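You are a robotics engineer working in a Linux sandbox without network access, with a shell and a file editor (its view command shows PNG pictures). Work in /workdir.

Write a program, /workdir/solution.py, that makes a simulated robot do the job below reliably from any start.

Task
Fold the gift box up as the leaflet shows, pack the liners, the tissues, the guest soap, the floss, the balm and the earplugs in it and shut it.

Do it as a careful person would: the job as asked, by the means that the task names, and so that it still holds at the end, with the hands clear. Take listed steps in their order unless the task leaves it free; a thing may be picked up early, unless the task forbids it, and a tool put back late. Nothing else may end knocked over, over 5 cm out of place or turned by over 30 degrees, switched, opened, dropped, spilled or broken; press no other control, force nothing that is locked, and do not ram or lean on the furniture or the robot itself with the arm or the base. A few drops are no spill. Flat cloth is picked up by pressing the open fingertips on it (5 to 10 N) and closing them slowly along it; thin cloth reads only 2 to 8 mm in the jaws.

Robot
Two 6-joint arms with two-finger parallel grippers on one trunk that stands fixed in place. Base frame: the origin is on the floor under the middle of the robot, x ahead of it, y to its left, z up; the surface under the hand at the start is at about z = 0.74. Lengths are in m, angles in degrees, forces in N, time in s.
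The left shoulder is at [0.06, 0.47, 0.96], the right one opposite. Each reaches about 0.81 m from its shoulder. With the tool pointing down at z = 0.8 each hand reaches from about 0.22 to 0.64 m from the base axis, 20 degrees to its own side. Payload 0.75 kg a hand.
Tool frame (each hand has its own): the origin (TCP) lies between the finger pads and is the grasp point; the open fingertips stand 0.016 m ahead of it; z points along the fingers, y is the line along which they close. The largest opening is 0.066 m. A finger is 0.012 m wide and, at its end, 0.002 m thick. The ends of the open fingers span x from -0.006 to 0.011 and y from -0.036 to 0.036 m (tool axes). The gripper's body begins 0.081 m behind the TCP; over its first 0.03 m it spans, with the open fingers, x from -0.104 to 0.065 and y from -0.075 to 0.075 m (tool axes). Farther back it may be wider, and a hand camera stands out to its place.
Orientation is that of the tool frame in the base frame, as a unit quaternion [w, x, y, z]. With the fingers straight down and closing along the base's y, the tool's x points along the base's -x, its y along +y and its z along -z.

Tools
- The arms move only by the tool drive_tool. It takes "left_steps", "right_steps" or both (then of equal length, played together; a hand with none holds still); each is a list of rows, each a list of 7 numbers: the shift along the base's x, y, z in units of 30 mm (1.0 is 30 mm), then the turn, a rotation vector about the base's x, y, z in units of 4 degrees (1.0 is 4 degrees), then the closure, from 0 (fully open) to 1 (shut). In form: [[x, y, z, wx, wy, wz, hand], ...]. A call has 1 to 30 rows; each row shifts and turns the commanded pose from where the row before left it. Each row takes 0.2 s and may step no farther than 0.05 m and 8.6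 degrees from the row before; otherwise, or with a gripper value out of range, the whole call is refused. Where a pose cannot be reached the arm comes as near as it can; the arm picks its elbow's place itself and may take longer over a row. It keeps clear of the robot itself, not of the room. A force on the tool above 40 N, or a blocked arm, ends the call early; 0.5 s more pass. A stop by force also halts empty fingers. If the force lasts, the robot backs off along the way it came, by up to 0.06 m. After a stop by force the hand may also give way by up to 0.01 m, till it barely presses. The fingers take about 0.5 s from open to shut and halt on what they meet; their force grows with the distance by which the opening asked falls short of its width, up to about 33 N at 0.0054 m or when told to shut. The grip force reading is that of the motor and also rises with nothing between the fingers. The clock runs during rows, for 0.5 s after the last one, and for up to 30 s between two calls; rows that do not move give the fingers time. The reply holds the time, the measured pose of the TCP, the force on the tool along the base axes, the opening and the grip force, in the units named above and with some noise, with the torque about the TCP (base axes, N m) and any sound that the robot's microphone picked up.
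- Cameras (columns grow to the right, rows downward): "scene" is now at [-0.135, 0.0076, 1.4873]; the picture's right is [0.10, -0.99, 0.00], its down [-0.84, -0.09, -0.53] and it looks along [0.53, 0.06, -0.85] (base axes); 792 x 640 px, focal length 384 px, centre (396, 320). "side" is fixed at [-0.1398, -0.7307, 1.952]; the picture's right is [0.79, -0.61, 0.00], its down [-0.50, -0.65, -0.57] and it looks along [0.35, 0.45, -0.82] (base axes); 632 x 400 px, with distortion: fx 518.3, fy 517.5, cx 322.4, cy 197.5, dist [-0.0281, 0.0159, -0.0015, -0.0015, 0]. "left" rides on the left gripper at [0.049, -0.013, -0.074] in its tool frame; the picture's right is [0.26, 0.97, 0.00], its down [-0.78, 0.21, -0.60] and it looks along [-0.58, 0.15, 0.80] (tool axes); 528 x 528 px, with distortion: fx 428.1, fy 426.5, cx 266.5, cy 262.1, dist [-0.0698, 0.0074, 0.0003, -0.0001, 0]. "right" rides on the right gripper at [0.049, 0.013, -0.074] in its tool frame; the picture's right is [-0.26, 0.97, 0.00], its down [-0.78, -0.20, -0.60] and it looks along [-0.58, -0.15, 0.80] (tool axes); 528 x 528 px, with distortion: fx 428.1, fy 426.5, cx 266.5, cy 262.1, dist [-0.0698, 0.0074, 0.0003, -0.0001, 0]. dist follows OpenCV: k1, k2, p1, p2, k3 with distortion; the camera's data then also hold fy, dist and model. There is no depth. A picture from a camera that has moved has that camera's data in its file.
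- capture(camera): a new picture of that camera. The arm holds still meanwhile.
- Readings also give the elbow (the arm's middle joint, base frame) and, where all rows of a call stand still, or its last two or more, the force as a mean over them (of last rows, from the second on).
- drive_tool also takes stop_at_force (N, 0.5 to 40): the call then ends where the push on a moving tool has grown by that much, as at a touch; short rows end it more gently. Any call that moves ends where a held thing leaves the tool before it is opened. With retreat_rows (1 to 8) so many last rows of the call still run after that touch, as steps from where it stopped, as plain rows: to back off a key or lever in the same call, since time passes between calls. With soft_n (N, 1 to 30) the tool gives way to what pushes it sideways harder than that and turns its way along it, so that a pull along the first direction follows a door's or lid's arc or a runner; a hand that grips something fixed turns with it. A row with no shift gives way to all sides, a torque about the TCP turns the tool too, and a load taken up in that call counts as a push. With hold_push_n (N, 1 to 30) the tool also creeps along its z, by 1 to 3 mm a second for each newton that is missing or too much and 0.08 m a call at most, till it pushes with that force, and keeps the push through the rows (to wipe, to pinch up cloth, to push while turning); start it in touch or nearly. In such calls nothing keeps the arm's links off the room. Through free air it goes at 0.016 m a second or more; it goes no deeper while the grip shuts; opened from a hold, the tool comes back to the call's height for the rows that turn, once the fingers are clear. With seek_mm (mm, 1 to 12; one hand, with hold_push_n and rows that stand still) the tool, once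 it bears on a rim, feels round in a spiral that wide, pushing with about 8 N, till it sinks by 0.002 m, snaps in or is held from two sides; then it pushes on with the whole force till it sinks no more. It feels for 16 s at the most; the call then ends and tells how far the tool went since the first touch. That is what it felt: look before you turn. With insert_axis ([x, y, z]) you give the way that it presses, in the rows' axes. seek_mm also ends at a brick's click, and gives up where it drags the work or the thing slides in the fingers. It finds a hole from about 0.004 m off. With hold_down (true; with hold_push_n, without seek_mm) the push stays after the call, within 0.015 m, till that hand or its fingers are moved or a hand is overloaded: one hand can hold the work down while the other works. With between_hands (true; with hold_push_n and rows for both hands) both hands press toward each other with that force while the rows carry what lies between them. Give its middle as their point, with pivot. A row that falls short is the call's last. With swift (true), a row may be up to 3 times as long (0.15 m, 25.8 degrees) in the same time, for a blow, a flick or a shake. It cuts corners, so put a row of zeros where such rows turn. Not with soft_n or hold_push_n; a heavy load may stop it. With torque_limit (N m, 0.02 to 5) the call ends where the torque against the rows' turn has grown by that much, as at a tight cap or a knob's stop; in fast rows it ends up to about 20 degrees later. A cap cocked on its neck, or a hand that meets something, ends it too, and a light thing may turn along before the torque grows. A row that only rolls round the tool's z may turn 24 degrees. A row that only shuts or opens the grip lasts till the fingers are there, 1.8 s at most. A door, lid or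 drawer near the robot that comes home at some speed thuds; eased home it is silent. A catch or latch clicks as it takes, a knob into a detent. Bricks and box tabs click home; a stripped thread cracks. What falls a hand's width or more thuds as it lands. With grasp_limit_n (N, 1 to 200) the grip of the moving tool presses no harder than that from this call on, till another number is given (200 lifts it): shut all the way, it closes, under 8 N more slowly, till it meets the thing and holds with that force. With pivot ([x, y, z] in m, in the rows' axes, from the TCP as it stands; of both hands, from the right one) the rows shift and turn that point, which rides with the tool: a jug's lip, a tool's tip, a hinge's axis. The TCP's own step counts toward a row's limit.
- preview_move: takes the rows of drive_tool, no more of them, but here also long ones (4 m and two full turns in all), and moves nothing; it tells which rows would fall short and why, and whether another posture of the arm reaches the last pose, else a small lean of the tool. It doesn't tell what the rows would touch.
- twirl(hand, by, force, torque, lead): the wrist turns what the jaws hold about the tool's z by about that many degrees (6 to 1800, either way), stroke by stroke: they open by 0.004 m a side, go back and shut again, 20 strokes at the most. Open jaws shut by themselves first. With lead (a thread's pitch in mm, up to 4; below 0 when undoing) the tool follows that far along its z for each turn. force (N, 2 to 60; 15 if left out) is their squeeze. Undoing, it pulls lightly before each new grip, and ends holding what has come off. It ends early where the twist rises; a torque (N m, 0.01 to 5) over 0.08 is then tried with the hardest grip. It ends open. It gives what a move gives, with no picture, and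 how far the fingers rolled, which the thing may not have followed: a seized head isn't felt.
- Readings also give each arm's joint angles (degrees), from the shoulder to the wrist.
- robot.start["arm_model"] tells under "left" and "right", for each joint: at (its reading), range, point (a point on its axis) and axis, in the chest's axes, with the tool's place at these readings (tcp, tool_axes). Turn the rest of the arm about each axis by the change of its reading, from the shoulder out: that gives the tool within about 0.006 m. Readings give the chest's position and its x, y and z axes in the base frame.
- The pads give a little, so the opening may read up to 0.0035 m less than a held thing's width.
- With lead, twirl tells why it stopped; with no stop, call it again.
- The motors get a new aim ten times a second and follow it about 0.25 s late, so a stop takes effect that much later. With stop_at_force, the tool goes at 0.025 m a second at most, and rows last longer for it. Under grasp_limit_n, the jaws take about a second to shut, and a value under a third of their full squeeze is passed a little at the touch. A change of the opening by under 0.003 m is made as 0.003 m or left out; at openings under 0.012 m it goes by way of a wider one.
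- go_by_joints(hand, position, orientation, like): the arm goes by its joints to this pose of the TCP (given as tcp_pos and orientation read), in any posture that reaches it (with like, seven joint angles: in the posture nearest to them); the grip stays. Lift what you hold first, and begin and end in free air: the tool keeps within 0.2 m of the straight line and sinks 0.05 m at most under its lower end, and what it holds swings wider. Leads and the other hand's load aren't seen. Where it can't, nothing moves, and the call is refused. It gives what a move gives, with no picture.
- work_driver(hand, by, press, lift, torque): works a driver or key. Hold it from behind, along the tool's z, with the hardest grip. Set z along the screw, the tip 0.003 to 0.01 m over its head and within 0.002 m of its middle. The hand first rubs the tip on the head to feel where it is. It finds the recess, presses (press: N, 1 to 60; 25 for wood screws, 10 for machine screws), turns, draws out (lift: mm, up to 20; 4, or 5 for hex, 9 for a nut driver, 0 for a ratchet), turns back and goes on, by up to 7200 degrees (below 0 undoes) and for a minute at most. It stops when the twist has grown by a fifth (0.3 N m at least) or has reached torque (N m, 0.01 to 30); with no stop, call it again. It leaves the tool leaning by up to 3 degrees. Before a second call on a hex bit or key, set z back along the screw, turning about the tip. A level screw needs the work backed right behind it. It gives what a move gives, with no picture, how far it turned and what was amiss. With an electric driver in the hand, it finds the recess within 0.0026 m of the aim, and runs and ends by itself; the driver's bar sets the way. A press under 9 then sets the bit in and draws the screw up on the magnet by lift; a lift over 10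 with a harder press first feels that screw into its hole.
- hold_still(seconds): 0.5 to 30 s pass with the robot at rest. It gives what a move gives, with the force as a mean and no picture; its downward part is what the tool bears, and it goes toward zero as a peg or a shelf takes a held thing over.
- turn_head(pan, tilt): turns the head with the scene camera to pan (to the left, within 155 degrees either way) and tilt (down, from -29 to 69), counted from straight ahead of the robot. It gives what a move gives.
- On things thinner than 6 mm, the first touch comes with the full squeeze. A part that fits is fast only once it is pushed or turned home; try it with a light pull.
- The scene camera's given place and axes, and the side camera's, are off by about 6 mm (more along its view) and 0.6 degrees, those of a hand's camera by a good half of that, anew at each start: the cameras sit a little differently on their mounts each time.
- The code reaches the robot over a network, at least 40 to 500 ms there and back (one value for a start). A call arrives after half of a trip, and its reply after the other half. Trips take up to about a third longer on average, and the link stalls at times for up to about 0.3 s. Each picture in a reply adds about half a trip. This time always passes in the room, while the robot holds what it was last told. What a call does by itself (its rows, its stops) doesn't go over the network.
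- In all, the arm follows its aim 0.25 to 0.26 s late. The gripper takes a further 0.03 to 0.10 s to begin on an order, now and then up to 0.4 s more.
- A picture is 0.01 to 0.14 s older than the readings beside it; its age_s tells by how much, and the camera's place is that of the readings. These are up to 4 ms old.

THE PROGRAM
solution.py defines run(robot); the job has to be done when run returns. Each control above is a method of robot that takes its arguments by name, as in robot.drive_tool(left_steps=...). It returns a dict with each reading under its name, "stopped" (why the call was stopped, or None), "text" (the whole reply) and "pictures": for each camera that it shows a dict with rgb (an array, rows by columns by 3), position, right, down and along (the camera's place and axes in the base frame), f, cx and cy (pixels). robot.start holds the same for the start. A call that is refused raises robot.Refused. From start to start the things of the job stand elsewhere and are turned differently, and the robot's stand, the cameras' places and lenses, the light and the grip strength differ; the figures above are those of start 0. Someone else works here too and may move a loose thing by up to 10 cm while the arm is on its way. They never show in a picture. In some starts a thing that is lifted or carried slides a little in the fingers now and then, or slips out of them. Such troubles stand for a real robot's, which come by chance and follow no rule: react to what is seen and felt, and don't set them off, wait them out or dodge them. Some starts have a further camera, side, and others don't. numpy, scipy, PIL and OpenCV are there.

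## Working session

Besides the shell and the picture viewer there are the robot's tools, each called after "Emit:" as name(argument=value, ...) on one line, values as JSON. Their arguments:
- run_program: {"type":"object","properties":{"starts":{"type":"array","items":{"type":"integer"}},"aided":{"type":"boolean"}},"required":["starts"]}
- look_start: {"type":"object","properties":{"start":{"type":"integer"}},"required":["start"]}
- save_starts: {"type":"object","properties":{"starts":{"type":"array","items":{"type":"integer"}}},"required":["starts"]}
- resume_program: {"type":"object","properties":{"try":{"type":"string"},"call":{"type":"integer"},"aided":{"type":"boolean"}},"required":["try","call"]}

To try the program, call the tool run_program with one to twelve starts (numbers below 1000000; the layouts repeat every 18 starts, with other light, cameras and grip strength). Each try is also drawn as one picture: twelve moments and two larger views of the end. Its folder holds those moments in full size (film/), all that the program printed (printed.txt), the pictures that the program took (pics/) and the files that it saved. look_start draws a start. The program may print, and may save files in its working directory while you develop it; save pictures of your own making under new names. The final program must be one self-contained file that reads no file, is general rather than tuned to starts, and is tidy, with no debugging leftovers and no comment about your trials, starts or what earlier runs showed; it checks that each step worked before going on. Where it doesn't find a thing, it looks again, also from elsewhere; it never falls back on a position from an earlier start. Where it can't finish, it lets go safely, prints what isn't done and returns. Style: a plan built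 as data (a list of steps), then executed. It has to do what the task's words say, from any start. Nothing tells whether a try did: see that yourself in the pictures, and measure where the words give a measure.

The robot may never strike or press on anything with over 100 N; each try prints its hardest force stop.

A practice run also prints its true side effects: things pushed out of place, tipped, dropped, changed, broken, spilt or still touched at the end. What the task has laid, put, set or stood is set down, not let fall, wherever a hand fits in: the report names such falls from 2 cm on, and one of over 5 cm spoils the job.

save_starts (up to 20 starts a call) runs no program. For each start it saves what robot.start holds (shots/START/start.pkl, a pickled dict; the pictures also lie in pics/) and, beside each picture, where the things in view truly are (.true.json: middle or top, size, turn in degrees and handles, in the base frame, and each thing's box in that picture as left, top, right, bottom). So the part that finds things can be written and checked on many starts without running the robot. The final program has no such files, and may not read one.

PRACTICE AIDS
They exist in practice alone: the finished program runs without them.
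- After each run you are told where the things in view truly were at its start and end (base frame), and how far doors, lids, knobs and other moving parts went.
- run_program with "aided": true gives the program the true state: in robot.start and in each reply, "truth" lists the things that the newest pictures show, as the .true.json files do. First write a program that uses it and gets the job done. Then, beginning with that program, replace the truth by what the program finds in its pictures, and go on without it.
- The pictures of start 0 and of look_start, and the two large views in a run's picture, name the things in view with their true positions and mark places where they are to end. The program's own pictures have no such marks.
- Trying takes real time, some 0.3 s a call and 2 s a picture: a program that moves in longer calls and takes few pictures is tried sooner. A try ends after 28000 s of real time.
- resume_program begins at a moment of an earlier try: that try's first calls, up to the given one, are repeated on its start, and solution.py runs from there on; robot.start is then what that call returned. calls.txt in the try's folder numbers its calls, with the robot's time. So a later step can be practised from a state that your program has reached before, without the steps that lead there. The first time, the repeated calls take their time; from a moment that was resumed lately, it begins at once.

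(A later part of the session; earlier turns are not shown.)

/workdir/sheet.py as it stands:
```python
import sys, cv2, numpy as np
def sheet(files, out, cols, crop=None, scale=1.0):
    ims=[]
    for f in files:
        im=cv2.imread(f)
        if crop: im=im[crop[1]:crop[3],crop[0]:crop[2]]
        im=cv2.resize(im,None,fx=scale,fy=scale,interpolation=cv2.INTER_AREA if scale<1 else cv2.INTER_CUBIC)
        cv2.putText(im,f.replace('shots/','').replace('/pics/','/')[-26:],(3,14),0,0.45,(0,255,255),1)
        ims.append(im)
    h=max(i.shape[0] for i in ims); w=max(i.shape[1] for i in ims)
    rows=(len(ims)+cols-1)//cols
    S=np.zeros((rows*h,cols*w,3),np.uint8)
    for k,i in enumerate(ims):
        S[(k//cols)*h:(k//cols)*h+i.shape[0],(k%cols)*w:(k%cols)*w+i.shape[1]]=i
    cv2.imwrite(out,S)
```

Emit:
run_program(starts=[0], aided=true)

```text
start 0: the program ran to its end; ended at 27 s after 29 calls; force stops 0; side effects: none; picture: runs/002_start0/film.png
truly, at the start (base frame, m): gift box middle [0.419, -0.243, 0.741], turned 168.0 degrees; liners middle [0.346, 0.209, 0.757], turned -12.0 degrees; gift box inside top [0.418, -0.245, 0.743], turned 168.0 degrees; tissues middle [0.406, 0.116, 0.757], turned -8.0 degrees; guest soap middle [0.329, 0.133, 0.754], turned -16.0 degrees; floss middle [0.498, 0.176, 0.752], turned -107.0 degrees; balm middle [0.422, 0.192, 0.753], turned -92.0 degrees; earplugs middle [0.482, 0.1, 0.756], turned -10.0 degrees; gift box front wall middle [0.44, -0.144, 0.741], turned to -0.0 degrees (shut 90.0, open 0.0); gift box wall top middle [0.446, -0.116, 0.741], turned to -0.0 degrees (shut 90.0, open 0.0); gift box right front ear middle [0.317, -0.116, 0.741], turned to -0.0 degrees (shut 90.0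, open 0.0); gift box inner wall middle [0.452, -0.089, 0.741], turned to -0.0 degrees (shut 90.0, open 0.0); gift box right side middle [0.295, -0.217, 0.741], turned to 0.0 degrees (shut 90.0, open 0.0); goods tray middle [0.414, 0.154, 0.746], turned -102.0 degrees; gift box left front ear middle [0.564, -0.17, 0.741], turned to -0.0 degrees (shut 90.0, open 0.0); gift box left side middle [0.542, -0.27, 0.741], turned to 0.0 degrees (shut 90.0, open 0.0)
truly, at the end (base frame, m): gift box middle [0.419, -0.243, 0.741], turned 168.0 degrees; liners middle [0.346, 0.209, 0.757], turned -12.0 degrees; gift box inside top [0.418, -0.245, 0.743], turned 168.0 degrees; tissues middle [0.406, 0.116, 0.757], turned -8.0 degrees; guest soap middle [0.329, 0.133, 0.754], turned -16.0 degrees; floss middle [0.498, 0.176, 0.752], turned -107.0 degrees; balm middle [0.422, 0.192, 0.753], turned -92.0 degrees; earplugs middle [0.482, 0.1, 0.756], turned -10.0 degrees; gift box front wall middle [0.44, -0.144, 0.741], turned to -0.0 degrees (shut 90.0, open 0.0); gift box wall top middle [0.446, -0.116, 0.741], turned to -0.0 degrees (shut 90.0, open 0.0); gift box inner wall middle [0.452, -0.089, 0.741], turned to -0.0 degrees (shut 90.0, open 0.0); gift box right front ear middle [0.317, -0.116, 0.741], turned to -0.0 degrees (shut 90.0, open 0.0); gift box right side middle [0.295, -0.217, 0.741], turned to 0.0 degrees (shut 90.0, open 0.0); gift box left front ear middle [0.564, -0.17, 0.741], turned to -0.0 degrees (shut 90.0, open 0.0); gift box left side middle [0.542, -0.27, 0.741], turned to 0.0 degrees (shut 90.0, open 0.0); gift box back wall middle [0.397, -0.343, 0.741], turned to -0.0 degrees (shut 90.0, open 0.0)
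truly, parts that move: gift box front wall turns from 90 (shut) to 0 (open) degrees: -0 at the start, -0 to -0 on the way, -0 at the end; gift box wall top turns from 90 (shut) to 0 (open) degrees: -0 at the start, -0 to -0 on the way, -0 at the end; gift box right front ear turns from 90 (shut) to 0 (open) degrees: -0 at the start, -0 to -0 on the way, -0 at the end; gift box inner wall turns from 90 (shut) to 0 (open) degrees: -0 at the start, -0 to -0 on the way, -0 at the end; gift box right side turns from 90 (shut) to 0 (open) degrees: 0 at the start, 0 to 0 on the way, 0 at the end; gift box left front ear turns from 90 (shut) to 0 (open) degrees: -0 at the start, -0 to -0 on the way, -0 at the end; gift box left side turns from 90 (shut) to 0 (open) degrees: 0 at the start, 0 to 0 on the way, 0 at the end; gift box right back ear turns from 90 (shut) to 0 (open) degrees: 0 at the start, 0 to 0 on the way, 0 at the end
ap: 0.066
left_grasp_force: 0.1
left_joint angles: [49.4, 10.2, 0.0, 100.8, -23.1, 54.1, 60.7]
left_elbow: [0.133, 0.3851, 1.2451]
right_tcp_pos: [0.3922, -0.1452, 0.9783]
right_orientation: [-0.004, 0.0, 1.0, -0.005]
right_wrist_force: [0.3, 0.9, 0.1]
right_moment: [-0.09, 0.01, -0.01]
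right_finger_gap: 0.066
right_grasp_force: 0.0
right_joint angles: [44.4, 22.5, 0.0, 74.5, -0.1, 83.8, 44.3]
right_elbow: [0.181, -0.3511, 1.2142]
left joints allow a turn about the tool's z of: [230.0, -110.0]
chest position: [0.0, 0.0001, 0.96]
chest axes: [[1.0, 0.0, 0.0], [0.0, 1.0, 0.0], [0.0, 0.0, 1.0]]
head pan, tilt: [6.0, 57.7]
dict_keys(['stopped', 'text', 'clock', 'left_tcp_pos', 'left_orientation', 'left_wrist_force', 'left_moment', 'left_finger_gap', 'left_grasp_force', 'left_joint angles', 'left_elbow', 'right_tcp_pos', 'right_orientation', 'right_wrist_force', 'right_moment', 'right_finger_gap', 'right_grasp_force', 'right_joint angles', 'right_elbow', "left joints allow a turn about the tool's z of", 'chest position', 'chest axes', 'head pan, tilt', 'truth', 'pictures'])
taken
dict_keys(['stopped', 'text', 'taken', 'truth', 'pictures'])
left [0.53, 0.25, 0.96] -> [0.5246, 0.2515, 0.9611] [-0.05  0.45 -0.25] None [] 3.7
left [0.53, 0.25, 0.88] -> [0.5293, 0.2489, 0.8859] [-0.6  -0.27 -0.4 ] None [] 5.1
left [0.53, 0.15, 0.96] -> [0.5287, 0.1533, 0.9586] [-0.07 -0.16 -0.61] None [] 7.0
left [0.53, 0.15, 0.88] -> [0.5299, 0.1514, 0.8851] [-0.55 -0.27 -0.15] None [] 8.4
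left [0.53, 0.05, 0.96] -> [0.5291, 0.0522, 0.9572] [-0.13 -0.27 -0.39] None [] 10.3
left [0.53, 0.05, 0.88] -> [0.5294, 0.0509, 0.883] [-0.38 -0.16 -0.34] None [] 11.7
left [0.4, 0.2, 1.0] -> [0.4025, 0.1966, 0.9906] [ 0.69  0.34 -0.11] None [] 14.2
right [0.33, -0.15, 0.92] -> [0.3317, -0.1482, 0.9276] [ 0.27 -1.29 -0.31] None [] 15.9
right [0.33, -0.3, 0.92] -> [0.3303, -0.2974, 0.9196] [-0.2   0.85 -0.3 ] None [] 17.7
right [0.3, -0.45, 0.92] -> [0.2999, -0.4465, 0.923] [ 0.63  0.74 -0.29] None [] 19.8
right [0.42, -0.15, 0.85] -> [0.4179, -0.1538, 0.8527] [ 0.02 -0.34 -0.36] None [] 23.0
right [0.42, -0.15, 0.85] -> [0.4188, -0.1529, 0.8529] [ 0.02 -0.45 -0.36] None [] 23.9
right [0.42, -0.15, 0.85] -> [0.4188, -0.1528, 0.853] [ 0.13 -0.45 -0.39] None [] 24.7
right [0.42, -0.15, 0.9] -> [0.4192, -0.1521, 0.8893] [-0.8   1.38  0.  ] None [] 26.6
right hand would fall short: row 1 (row 1: the arm is stretched; short by 0.166 m and 0.0 degrees; no clear posture reaches the last pose from here)
```

```bash
cd /workdir; ls runs/002_start0 runs/002_start0/pics; head -30 runs/002_start0/printed.txt; cat runs/002_start0/calls.txt | head -8; python3 -c "
from sheet import *
import glob
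f=sorted(glob.glob('runs/002_start0/pics/*left.png'))[1:]
ims=[cv2.rotate(cv2.imread(x),cv2.ROTATE_180) for x in f]
cv2.imwrite('v/a.png',np.vstack([np.hstack(ims[1:4]),np.hstack(ims[4:7])]))
"
```

```text
runs/002_start0:
calls.txt
film
film.png
pics
printed.txt
solution.py

runs/002_start0/pics:
000_left.json
000_left.png
000_right.json
000_right.png
000_scene.json
000_scene.png
000_side.json
000_side.png
002_left.json
002_left.png
004_left.json
004_left.png
007_left.json
007_left.png
009_left.json
009_left.png
011_left.json
011_left.png
014_left.json
014_left.png
016_left.json
016_left.png
020_right.json
020_right.png
022_right.json
022_right.png
024_right.json
024_right.png
029_right.json
029_right.png
031_right.json
031_right.png
033_scene.json
033_scene.png
['Refused', '_answer', '_n', 'start']
dict_keys(['stopped', 'text', 'clock', 'left_tcp_pos', 'left_orientation', 'left_wrist_force', 'left_moment', 'left_finger_gap', 'left_grasp_force', 'left_joint angles', 'left_elbow', 'right_tcp_pos', 'right_orientation', 'right_wrist_force', 'right_moment', 'right_finger_gap', 'right_grasp_force', 'right_joint angles', 'right_elbow', 'chest position', 'chest axes', 'head pan, tilt', 'truth', 'pictures', 'arm_model'])
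left [0.4, 0.17, 0.95] -> [0.3995, 0.171, 0.9566] [-0.47 -0.07  0.01] None [] 1.6
clock: 1.6
left_tcp_pos: [0.3995, 0.171, 0.9566]
left_orientation: [0.217, -0.001, 0.976, -0.004]
left_wrist_force: [2.4, -0.5, 5.1]
left_moment: [0.19, 0.14, 0.1]
left_finger_gap: 0.066
left_grasp_force: 0.1
left_joint angles: [49.4, 10.2, 0.0, 100.8, -23.1, 54.1, 60.7]
left_elbow: [0.133, 0.3851, 1.2451]
right_tcp_pos: [0.3922, -0.1452, 0.9783]
right_orientation: [-0.004, 0.0, 1.0, -0.005]
right_wrist_force: [0.3, 0.9, 0.1]
right_moment: [-0.09, 0.01, -0.01]
right_finger_gap: 0.066
right_grasp_force: 0.0
right_joint angles: [44.4, 22.5, 0.0, 74.5, -0.1, 83.8, 44.3]
right_elbow: [0.181, -0.3511, 1.2142]
left joints allow a turn about the tool's z of: [230.0, -110.0]
chest position: [0.0, 0.0001, 0.96]
chest axes: [[1.0, 0.0, 0.0], [0.0, 1.0, 0.0], [0.0, 0.0, 1.0]]
head pan, tilt: [6.0, 57.7]
dict_keys(['stopped', 'text', 'clock', 'left_tcp_pos', 'left_orientation', 'left_wrist_force', 'left_moment', 'left_finger_gap', 'left_grasp_force', 'left_joint angles', 'left_elbow', 'right_tcp_pos', 'right_orientation', 'right_wrist_force', 'right_moment', 'right_finger_gap', 'right_grasp_force', 'right_joint angles', 'right_elbow', "left joints allow a turn about the tool's z of", 'chest position', 'chest axes', 'head pan, tilt', 'truth', 'pictures'])
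taken
dict_keys(['stopped', 'text', 'taken', 'truth', 'pictures'])
left [0.53, 0.25, 0.96] -> [0.5246, 0.2515, 0.9611] [-0.05  0.45 -0.25] None [] 3.7
left [0.53, 0.25, 0.88] -> [0.5293, 0.2489, 0.8859] [-0.6  -0.27 -0.4 ] None [] 5.1
left [0.53, 0.15, 0.96] -> [0.5287, 0.1533, 0.9586] [-0.07 -0.16 -0.61] None [] 7.0
1 1.6 s drive_tool
2 1.8 s capture
3 3.7 s drive_tool
4 3.8 s capture
5 5.1 s drive_tool
6 5.3 s capture
7 7.0 s drive_tool
8 7.1 s capture
```

View /workdir/v/a.png

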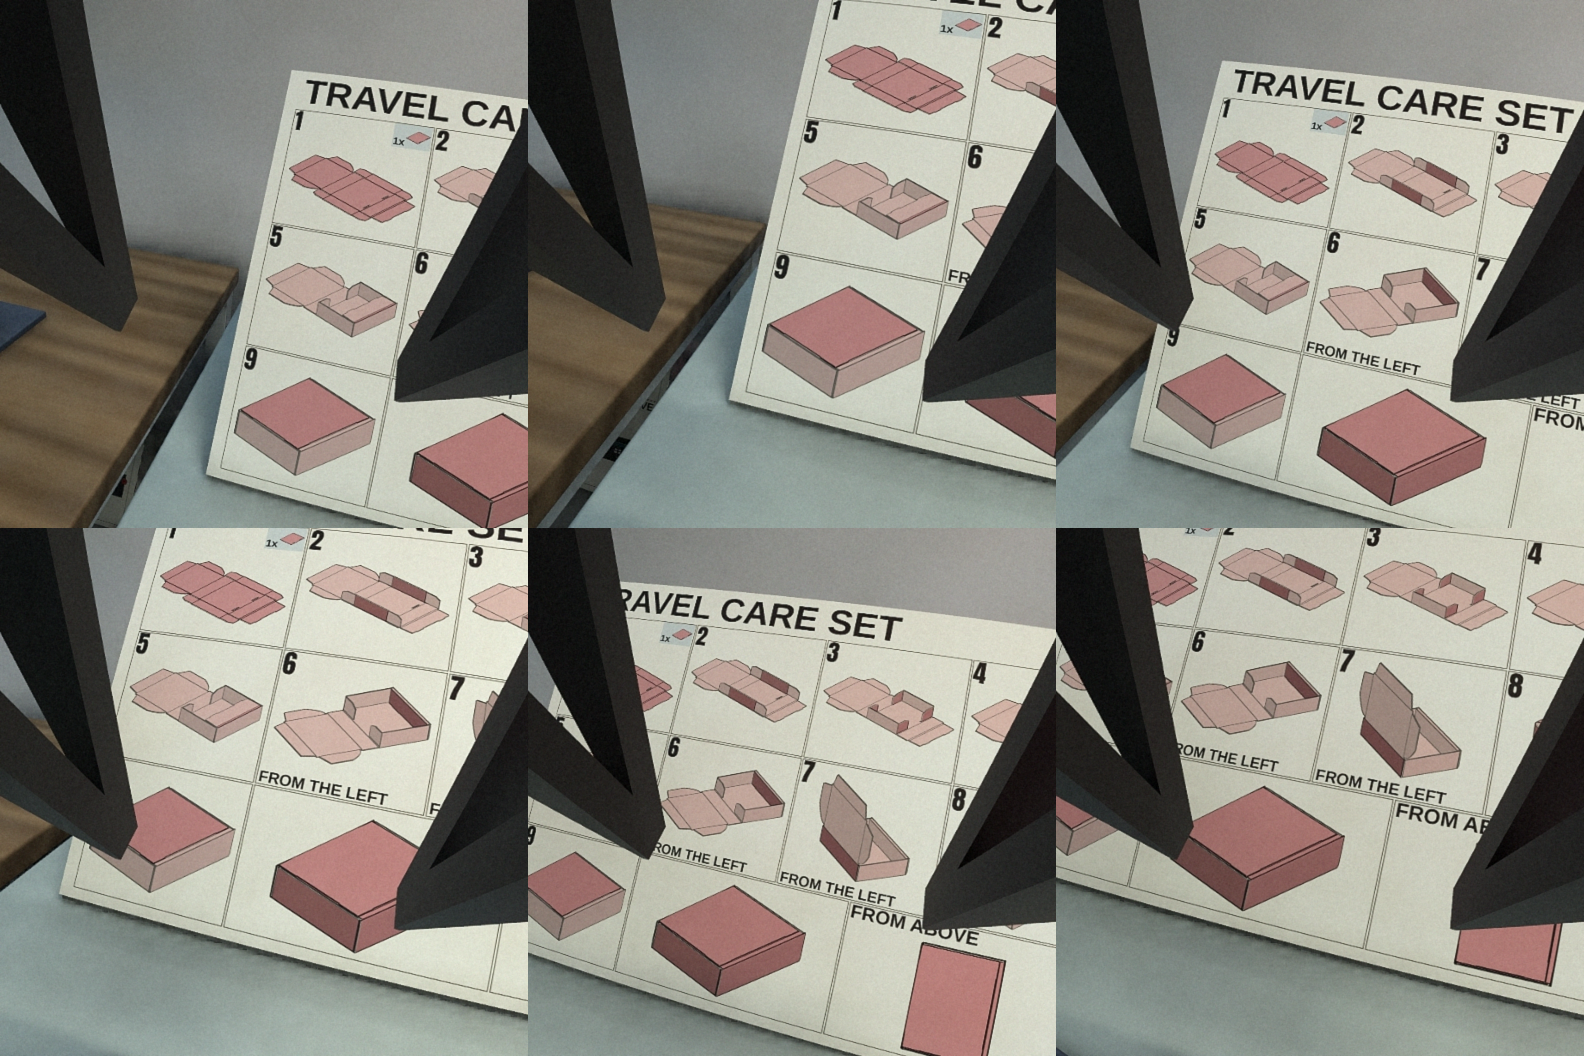

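```bash
cd /workdir; python3 -c "
from sheet import *
import glob
f=sorted(glob.glob('runs/002_start0/pics/*right.png'))[1:]
ims=[cv2.rotate(cv2.imread(x),cv2.ROTATE_180) for x in f]
ims.append(cv2.resize(cv2.imread('shots/0/pics/000_right.png')[::-1,::-1].copy(),(528,528)))
cv2.imwrite('v/a.png',np.vstack([np.hstack(ims[0:3]),np.hstack(ims[3:6])]))
"
```

```text
(no output)
```

View /workdir/v/a.png

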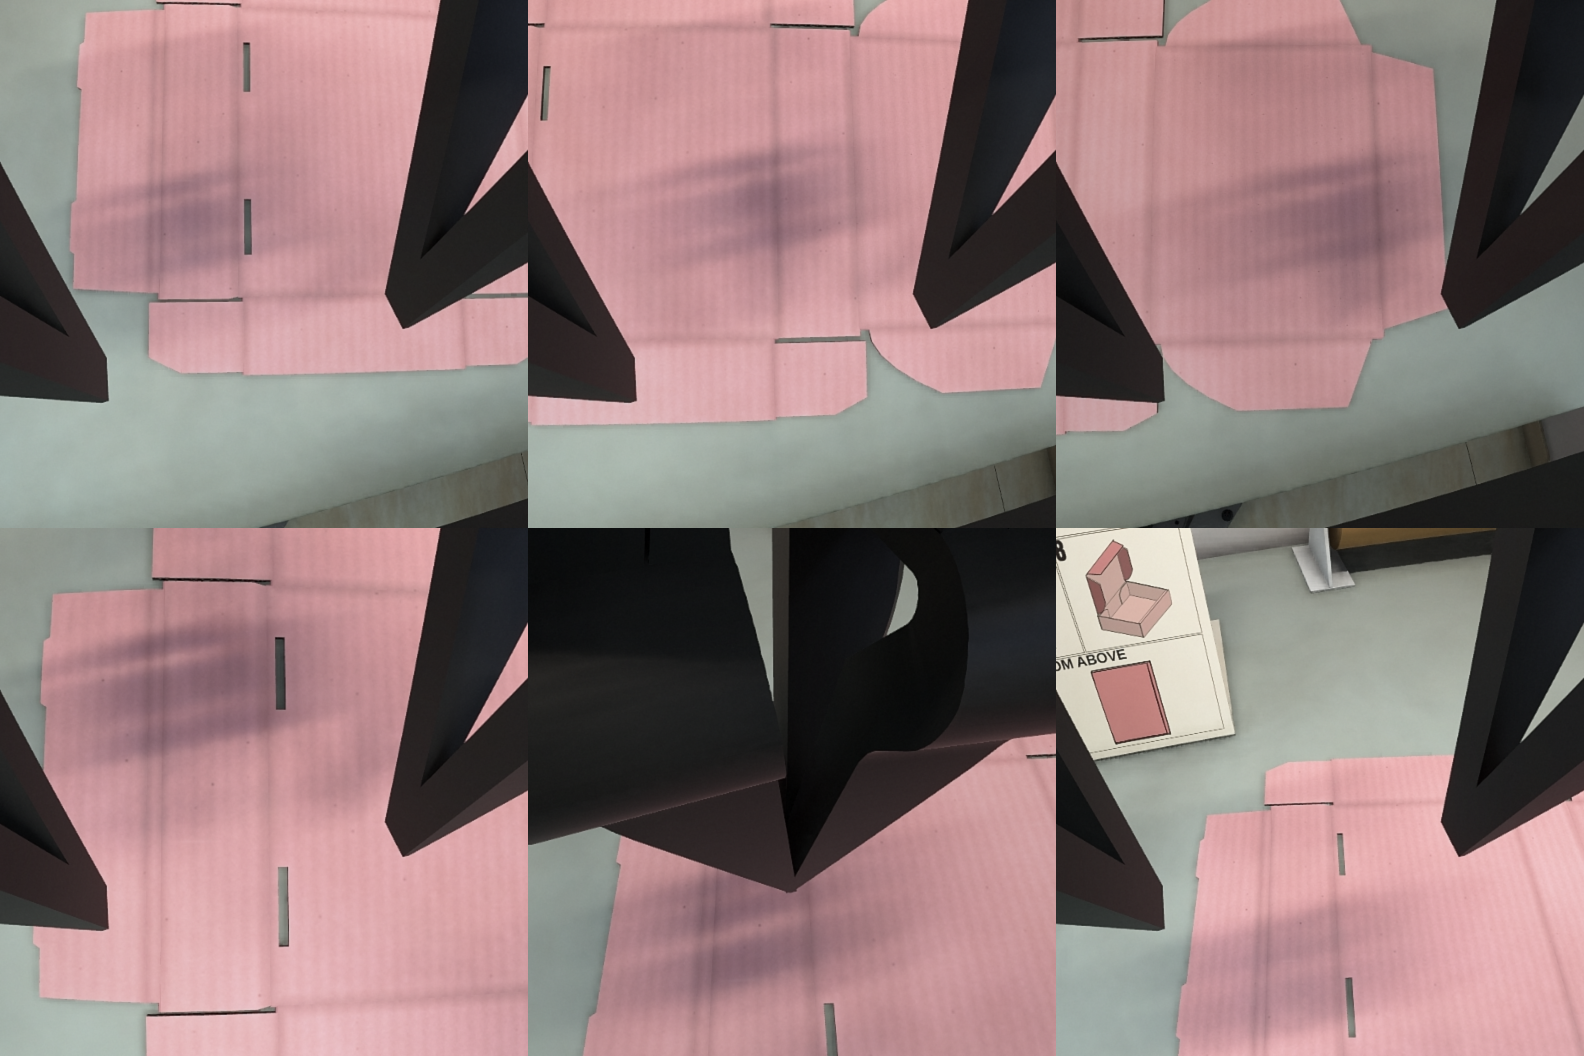

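```bash
cd /workdir; python3 -c "
import pkgutil; print([m.name for m in pkgutil.iter_modules() if 'site-packages' in str(m.module_finder)])"; which gcc g++ cc clang
cat > dev.py <<'E'
import json, cv2, numpy as np
from scipy.spatial.transform import Rotation as Rot
np.set_printoptions(precision=4,suppress=True,linewidth=200)
def load(f):
    f=f[:-4] if f.endswith('.png') else f
    c=json.load(open(f+'.json')); c['rgb']=cv2.imread(f+'.png')[:,:,::-1].copy()
    return c
def camRt(c):
    R=np.array([c['right'],c['down'],c['along']]).T
    u,_,vt=np.linalg.svd(R); return u@vt,np.array(c['position'],float)
def proj(c,P,Rt=None):
    R,t=Rt or camRt(c)
    q=(np.asarray(P)-t)@R; x=q[...,0]/q[...,2]; y=q[...,1]/q[...,2]
    k1,k2,p1,p2,k3=c.get('dist',[0]*5); r2=x*x+y*y; s=1+k1*r2+k2*r2*r2+k3*r2**3
    xd=x*s+2*p1*x*y+p2*(r2+2*x*x); yd=y*s+p1*(r2+2*y*y)+2*p2*x*y
    return np.stack([c['f']*xd+c['cx'],c.get('fy',c['f'])*yd+c['cy']],-1)
def ray(c,uv,Rt=None):
    R,t=Rt or camRt(c)
    K=np.array([[c['f'],0,c['cx']],[0,c.get('fy',c['f']),c['cy']],[0,0,1]])
    n=cv2.undistortPoints(np.asarray(uv,float).reshape(-1,1,2),K,np.array(c.get('dist',[0]*5),float)).reshape(-1,2)
    return np.c_[n,np.ones(len(n))]@R.T
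def Rz(a): return Rot.from_euler('z',a,degrees=True).as_matrix()
E
cat > t1.py <<'E'
from dev import *
from scipy.optimize import least_squares
# corners picked in the turned-round montage; (name, picture, x, y)
P={'020':[('slotL_far',246.5,43),('slotL_near',247,91.5),('slotR_far',247.5,199.5),('slotR_near',248,254)],}
for n in ('020','022','024','029'):
    c=load(f'runs/002_start0/pics/{n}_right')
    X,Y=np.meshgrid(np.arange(0.17,-0.17,-0.0005),np.arange(0.21,-0.35,-0.0005),indexing='ij')
    W=np.stack([X,Y,0*X],-1)@Rz(-12).T+[0.419,-0.243,0.743]
    uv=proj(c,W).astype(np.float32)
    im=cv2.remap(c['rgb'][:,:,::-1],uv[...,0],uv[...,1],cv2.INTER_LINEAR)
    for x in (-.1015,.1015): cv2.line(im,(0,int((0.17-x)/0.0005)),(2000,int((0.17-x)/0.0005)),(0,255,0),1)
    for y in (.0765,-.0765,.1266,.1334,-.1266): cv2.line(im,(int((0.21-y)/0.0005),0),(int((0.21-y)/0.0005),2000),(0,255,0),1)
    P[n]=im
cv2.imwrite('v/a.png',cv2.resize(np.vstack([np.hstack([P['020'],P['022']]),np.hstack([P['024'],P['029']])]),None,fx=.7,fy=.7,interpolation=cv2.INTER_AREA))
E
python3 t1.py
```

```text
['OpenGL', 'PIL', 'absl', 'etils', 'fsspec', 'glfw', 'importlib_resources', 'mujoco', 'numpy', 'scipy', 'typing_extensions', 'zipp']which: no gcc in (/usr/local/sbin:/usr/local/bin:/usr/sbin:/usr/bin:/sbin:/bin)
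which: no g++ in (/usr/local/sbin:/usr/local/bin:/usr/sbin:/usr/bin:/sbin:/bin)
which: no cc in (/usr/local/sbin:/usr/local/bin:/usr/sbin:/usr/bin:/sbin:/bin)
which: no clang in (/usr/local/sbin:/usr/local/bin:/usr/sbin:/usr/bin:/sbin:/bin)
```

View /workdir/v/a.png

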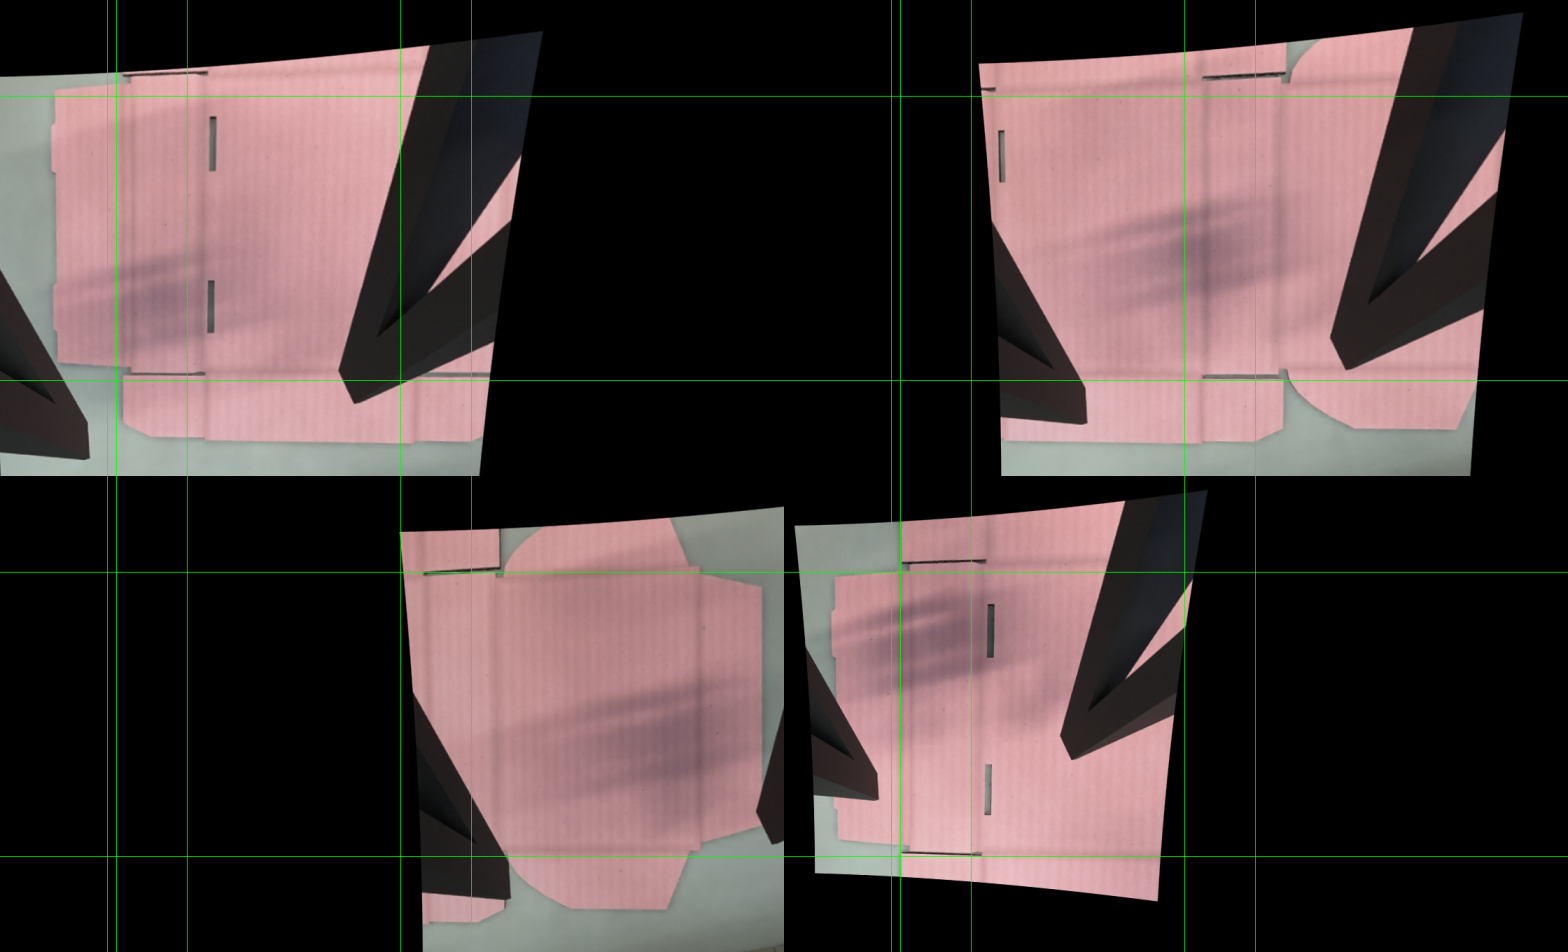

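```bash
cd /workdir; cat > t2.py <<'E'
from dev import *
from scipy.optimize import least_squares
from scipy.ndimage import map_coordinates, gaussian_filter
# hand-picked corners (montage coordinates of the turned pictures) for a first pose
pk={'020':[(-0.0,0,0,0)],}
G=dict(sx=.152,sy=.073,ex0=.104,ex1=.150,ey=.132,ecx=.141,ecy=.112,fx=.1025,ix0=.098,ix1=.095,iy=.1815,tx0=.039,tx1=.072,ty=.1845,
 slx0=.038,slx1=.074,sly0=.0675,sly1=.072,lx=.1015,ly=-.27,wx=.14,wy0=-.131,wy1=-.178,wy2=-.25,wy3=-.265,kx0=.097,kx1=.086,ky=-.315,bx=.1025)
def segs(g):
    S=[((g['sx'],-g['sy']),(g['sx'],g['sy']))]
    for s in(1,-1):
        S+=[((g['ex1'],s*.078),(g['ex1'],s*g['ecy'])),((g['ex1'],s*g['ecy']),(g['ecx'],s*g['ey'])),((g['ecx'],s*g['ey']),(g['ex0'],s*g['ey'])),((g['ex0'],s*.125),(g['ex0'],s*.08))]
        if s==-1: S[-4:]=[(b,a) for a,b in S[-4:]]
    S+=[((g['fx'],.08),(g['fx'],.125)),((g['bx'],-.125),(g['bx'],-.08)),((g['ix0'],.134),(g['ix1'],g['iy'])),((g['ix1'],g['iy']),(g['tx1'],g['iy'])),((g['tx1'],g['ty']),(g['tx0'],g['ty'])),((g['tx0'],g['iy']),(0,g['iy'])),
      ((g['slx0'],g['sly0']),(g['slx0'],g['sly1'])),((g['slx0'],g['sly1']),(g['slx1'],g['sly1'])),((g['slx1'],g['sly1']),(g['slx1'],g['sly0'])),((g['slx1'],g['sly0']),(g['slx0'],g['sly0'])),
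      ((g['wx'],g['wy2']),(g['wx'],g['wy1'])),((g['lx'],g['wy3']),(g['wx'],g['wy2'])),((g['kx1'],g['ky']),(g['kx0'],g['ly'])),((0,g['ky']),(g['kx1'],g['ky']))]
    S=np.array(S); M=S[:,::-1]*[-1,1]
    return np.concatenate([S,M])
keys=list(G)
pts={'020':[(246.5,43,.074,.070),(247,91.5,.038,.070),(247.5,199.5,-.038,.07),(248,254,-.074,.07),(74,289,-.095,.1815),(244,374,-.152,.073),(85,13,.095,.1815),(464,369,-.152,-.073)],
'022':[(546-528,67,.074,.07),(545-528,120,.038,.07),(776-528,420,-.152,-.073),(867-528,342,-.104,-.132),(943-528,392,-.14,-.178),(1041-528,387,-.14,-.25),(853-528,24,.104,-.132)],
'024':[(1164-1056,37,.104,-.132),(1434-1056,69,.086,-.315),(1350-1056,406,-.14,-.25),(1238-1056,410,-.14,-.178),(1370-1056,46,.1015,-.27),(1384-1056,338,-.1015,-.27)],
'029':[(280,638-528,.074,.07),(280,709-528,.038,.07),(283,867-528,-.038,.07),(284,946-528,-.074,.07),(53,595-528,.095,.1815),(40,997-528,-.095,.1815)]}
C={};pose={}
for n,p in pts.items():
    c=C[n]=load(f'runs/002_start0/pics/{n}_right'); p=np.array(p)
    R,t=camRt(c); R=Rz(12)@R; t=Rz(12)@(t-[.419,-.243,.743]); c['R0']=R;c['t0']=t
    f=lambda v:(proj(c,np.c_[p[:,2:],0*p[:,0]],(Rot.from_rotvec(v[:3]).as_matrix()@R,t+v[3:]))-(527-p[:,:2])).ravel()
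    r=least_squares(lambda v:np.r_[f(v),v[:3]*20,v[3:]*100],np.zeros(6)); pose[n]=r.x; print(n,np.degrees(r.x[:3]),r.x[3:],np.abs(r.fun).max())
    a=c['rgb'].astype(float); c['pink']=gaussian_filter((a[...,0]-a[...,1]),0.6); c['dark']=cv2.dilate((cv2.morphologyEx((a.max(2)<60).astype(np.uint8),cv2.MORPH_OPEN,np.ones((7,7),np.uint8))),np.ones((15,15),np.uint8))
ts=np.linspace(.1,.9,9)
def samp(g):
    S=segs(g); P=S[:,None,0]+(S[:,None,1]-S[:,None,0])*ts[None,:,None]; d=S[:,1]-S[:,0]; d/=np.linalg.norm(d,axis=1)[:,None]
    N=np.repeat(np.c_[d[:,1],-d[:,0]],len(ts),0); P=P.reshape(-1,2)
    return np.c_[P,0*P[:,0]],np.c_[N,0*P[:,0]]
def Rt(n,v): return Rot.from_rotvec(v[:3]).as_matrix()@C[n]['R0'],C[n]['t0']+v[3:]
for it,rad in enumerate((8,6,4,3,3,2)):
    P,N=samp(G); obs={}
    for n,c in C.items():
        u=proj(c,P,Rt(n,pose[n])); nn=proj(c,P+N*1e-4,Rt(n,pose[n]))-u; nn/=np.linalg.norm(nn,axis=1)[:,None]
        s=np.arange(-rad-1,rad+1.01,.25); q=u[:,None]+nn[:,None]*s[None,:,None]
        v=map_coordinates(c['pink'],[q[...,1],q[...,0]],order=1); gr=-(v[:,4:]-v[:,:-4]); k=gr.argmax(1)
        w=np.clip(gr-gr.max(1)[:,None]*.6,0,None)*(np.abs(np.arange(gr.shape[1])[None]-k[:,None])<6); off=(w*s[2:-2]).sum(1)/(w.sum(1)+1e-9)
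        ok=(u>6).all(1)&(u<521).all(1)&(gr.max(1)>8); ui=np.clip(u.astype(int),0,527); ok&=c['dark'][ui[:,1],ui[:,0]]==0
        obs[n]=(ok,u+nn*off[:,None],nn)
    g0=np.array([G[k] for k in keys])
    def f(x):
        g=dict(zip(keys,x[24:])); P,_=samp(g); r=[]
        for i,n in enumerate(C):
            ok,o,nn=obs[n]; r.append(((proj(C[n],P,Rt(n,x[6*i:6*i+6]))-o)*nn).sum(1)[ok])
        return np.concatenate(r+[(x[24:]-g0)*100,[(g['sx']-.152)*1e4,(g['ey']-.132)*300]])
    r=least_squares(f,np.r_[np.concatenate([pose[n] for n in C]),g0],loss='soft_l1',f_scale=.3)
    G=dict(zip(keys,r.x[24:])); pose={n:r.x[6*i:6*i+6] for i,n in enumerate(C)}
    print(it,np.median(np.abs(r.fun)),len(r.fun))
print({k:round(float(v),4) for k,v in G.items()})
acc=[]
for n,c in C.items():
    R,t=Rt(n,pose[n]); tip=np.array([0,0,0]); 
    print(n,np.degrees(pose[n][:3]),pose[n][3:])
    X,Y=np.meshgrid(np.arange(0.16,-0.16,-0.00033333),np.arange(0.2,-0.33,-0.00033333),indexing='ij')
    uv=proj(c,np.stack([X,Y,0*X],-1),(R,t)).astype(np.float32)
    acc.append(cv2.remap(c['rgb'][:,:,::-1],uv[...,0],uv[...,1],cv2.INTER_LINEAR))
A=np.array(acc); k=A[...,2].argmax(0); k=np.where((A[3].max(2)>110)&(np.arange(A.shape[2])[None]<500),3,k); im=np.take_along_axis(A,k[None,:,:,None],0)[0].copy()
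for y in np.arange(.2,-.33,-.01):
    x=int(round((.2-y)*3000)); cv2.line(im,(x,470),(x,490 if round(y*100)%5 else 510),(0,0,0),1)
    if round(y*100)%5==0: cv2.putText(im,str(round(y*1000)),(x-15,525),0,.5,(0,0,0),1)
for x in np.arange(.16,-.16,-.01):
    y=int(round((.16-x)*3000)); cv2.line(im,(1200,y),(1215,y),(0,0,0),1)
    if round(x*100)%5==0: cv2.putText(im,str(round(x*1000)),(1220,y+5),0,.5,(0,0,0),1)
cv2.imwrite('v/a.png',im)
E
python3 t2.py
```

```text
020 [3.0617 3.3023 0.3108] [ 0.0092 -0.0042  0.0035] 1.4931359359546832
022 [ 3.7892  3.0184 -0.5218] [ 0.0101 -0.0023  0.001 ] 3.183660544044699
024 [ 1.4607  0.9166 -0.5057] [0.0033 0.0121 0.0014] 3.5630784374378663
029 [3.0237 2.7143 0.4133] [ 0.0075 -0.004   0.0023] 1.0554789417642345
0 0.08461251648823381 623
1 0.07883989250733862 633
2 0.07664988971871389 632
3 0.08113137941273578 633
4 0.07641111228130015 632
5 0.08061851328636237 633
{'sx': 0.152, 'sy': 0.0743, 'ex0': 0.1051, 'ex1': 0.1501, 'ey': 0.1323, 'ecx': 0.14, 'ecy': 0.1122, 'fx': 0.1031, 'ix0': 0.0989, 'ix1': 0.0961, 'iy': 0.1808, 'tx0': 0.0377, 'tx1': 0.0721, 'ty': 0.1838, 'slx0': 0.0377, 'slx1': 0.0744, 'sly0': 0.0668, 'sly1': 0.0713, 'lx': 0.0943, 'ly': -0.2693, 'wx': 0.1395, 'wy0': -0.131, 'wy1': -0.1749, 'wy2': -0.2487, 'wy3': -0.2667, 'kx0': 0.0934, 'kx1': 0.0808, 'ky': -0.3138, 'bx': 0.1019}
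020 [3.2824 3.0824 0.4431] [ 0.0076 -0.0068  0.0035]
022 [ 3.957   2.2615 -0.1598] [ 0.0058 -0.0052  0.0004]
024 [ 4.3732  1.1908 -0.4566] [ 0.005  -0.0044 -0.0022]
029 [3.702  2.9034 0.5192] [ 0.0079 -0.0077  0.0024]
```

View /workdir/v/a.png

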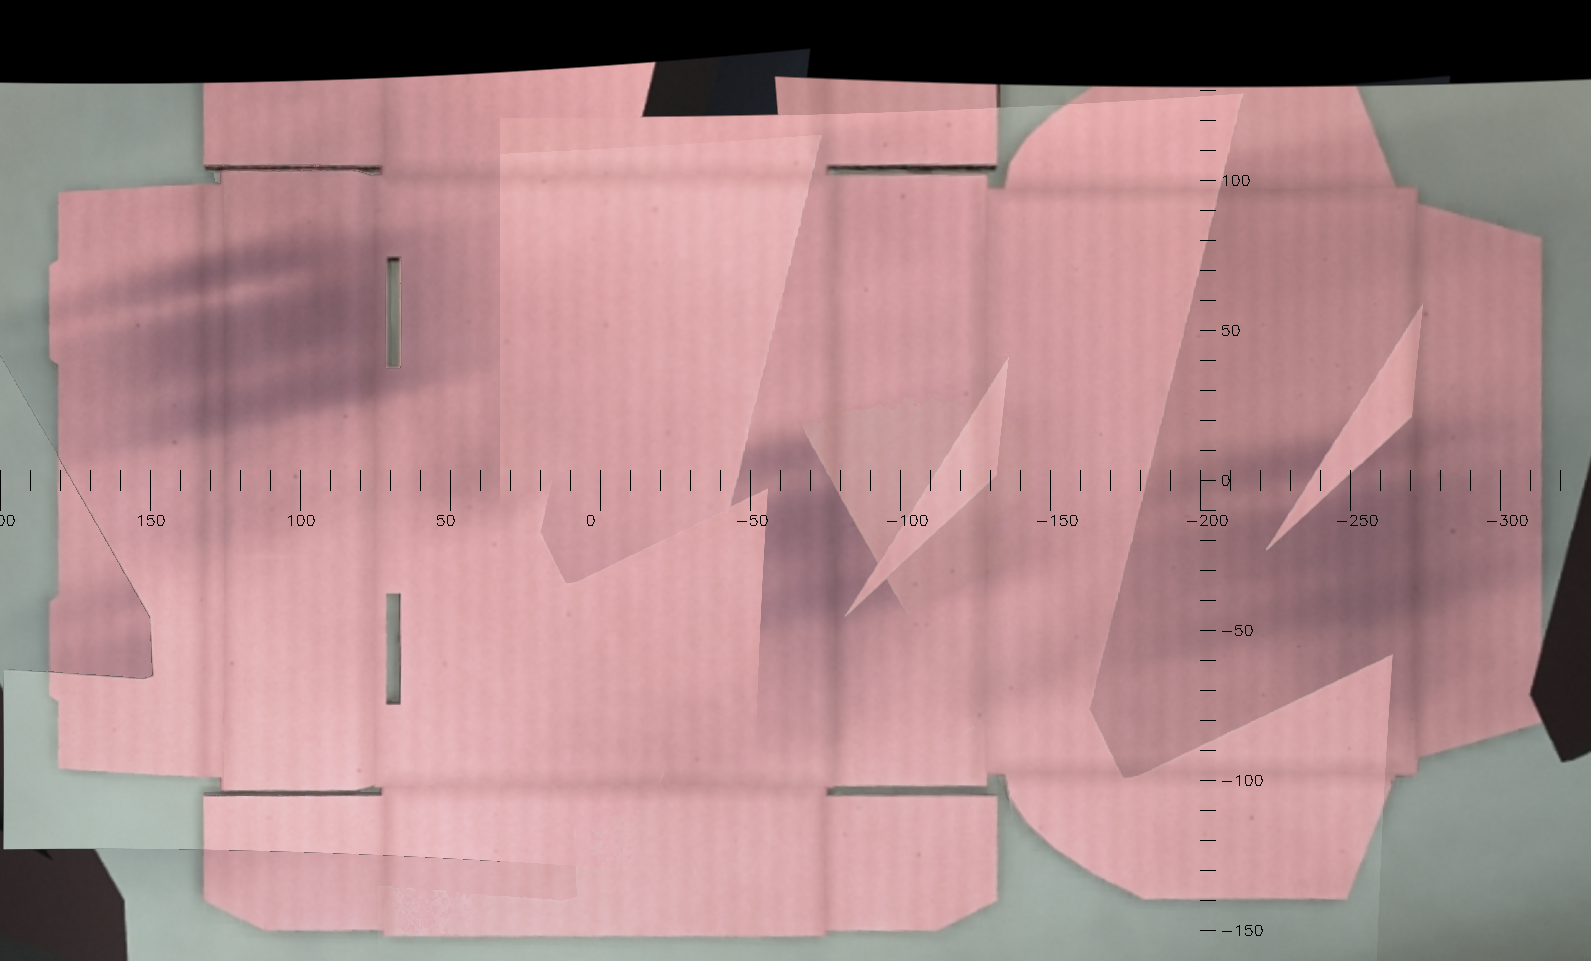

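```bash
cd /workdir; cat > lib0.py <<'E'
import numpy as np, pickle, cv2, json
from scipy.spatial.transform import Rotation as Rot
np.set_printoptions(precision=4,suppress=True,linewidth=200)
def Rq(q): return Rot.from_quat([q[1],q[2],q[3],q[0]]).as_matrix()
DOWN=np.diag([-1.,1,-1])
def Rz(a): return Rot.from_euler('z',a,degrees=True).as_matrix()
def Ry(a): return Rot.from_euler('y',a,degrees=True).as_matrix()
def Rx(a): return Rot.from_euler('x',a,degrees=True).as_matrix()
def rv(v): return Rot.from_rotvec(v,degrees=True).as_matrix()
def vr(R): return Rot.from_matrix(R).as_rotvec(degrees=True)
def ik(h,p,R):
    s=1 if h=='left' else -1
    w=np.array(p)-0.1998*R[:,2]-[0.06,0.47*s,0.96]
    az=np.arctan2(w[1],w[0]); r=np.hypot(w[0],w[1]); d=np.hypot(r,w[2]); a,b=.3059,.3
    if d>a+b-0.002: return None
    up=np.arctan2(r,w[2])-np.arccos((a*a+d*d-b*b)/(2*a*d)); fo=up+np.pi-np.arccos((a*a+b*b-d*d)/(2*a*b))
    F=Rz(np.degrees(az))@Ry(np.degrees(fo)); M=F.T@R
    e=Rot.from_matrix(M).as_euler('ZYZ',degrees=True)
    q2=np.degrees(up)-11.23
    return np.array([-s*np.degrees(az),q2,np.degrees(fo)-q2,-s*e[0],e[1],s*e[2]])
E
cat > exp.py <<'E'
def run(robot):
    cmd={h:(np.array(robot.start[h+'_tcp_pos']),Rq(robot.start[h+'_orientation'])) for h in('left','right')}
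    home=dict(cmd)
    for h in cmd: print(ik(h,*cmd[h]),robot.start[h+'_joint angles'])
    T={t['name']:t for t in robot.start['truth']}; b=T['gift box']; c=np.array(b['centre'])
    log=[]
    def go(h,p,R,g=0):
        p0,R0=cmd[h]; d=np.array(p)-p0; w=vr(R@R0.T)
        n=int(max(1,np.ceil(np.linalg.norm(d)/0.03),np.ceil(np.linalg.norm(w)/7)))
        r=robot.drive_tool(**{h+'_steps':[[*map(float,d/n/0.03),*map(float,w/n/4),g]]*n+[[0]*6+[g]]})
        cmd[h]=(np.array(p),R)
        return r
    rng=np.random.default_rng(1)
    for h,o,park in(('right','left',[0.35,0.35,1.05]),('left','right',[0.35,-0.5,1.05])):
        go(o,park,DOWN)
        k=0; s=1 if h=='left' else -1
        while k<22:
            R=rv(np.r_[rng.uniform(-40,40,2),0])@Rz(rng.uniform(-90,90)-s*30)@DOWN
            al=R@np.array([-0.58,0.15*s,0.80]); 
            if al[2]>-0.6: continue
            tgt=c+Rz(b['yaw']-180)@np.array([rng.uniform(-.1,.1),rng.uniform(0.03,0.13),0])
            p=tgt-al*rng.uniform(0.22,0.36)-R@np.array([0.049,-0.013*s,-0.074])
            q=ik(h,p,R)
            if q is None or q[4]<20 or q[4]>115 or abs(q[3])>80 or abs(q[5])>150 or p[2]<0.82 or p[0]>0.52 or p[0]<0.3 or (p-0.2*R[:,2])[0]<0.27: continue
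            r=go(h,p,R); pic=robot.capture(camera=h)['pictures'][h]; k+=1
            print(h,p,np.array(r[h+'_tcp_pos'])-p,r['stopped'],q,r[h+'_joint angles'])
            log.append(dict(h=h,cmd=(p,R),r={k:v for k,v in r.items() if k!='pictures'},pic=pic))
        go(h,*home[h])
    pickle.dump(dict(log=log,T=T,model=robot.start['arm_model']),open('calib.pkl','wb'))
E
cat lib0.py exp.py > solution.py
```

```text
(no output)
```

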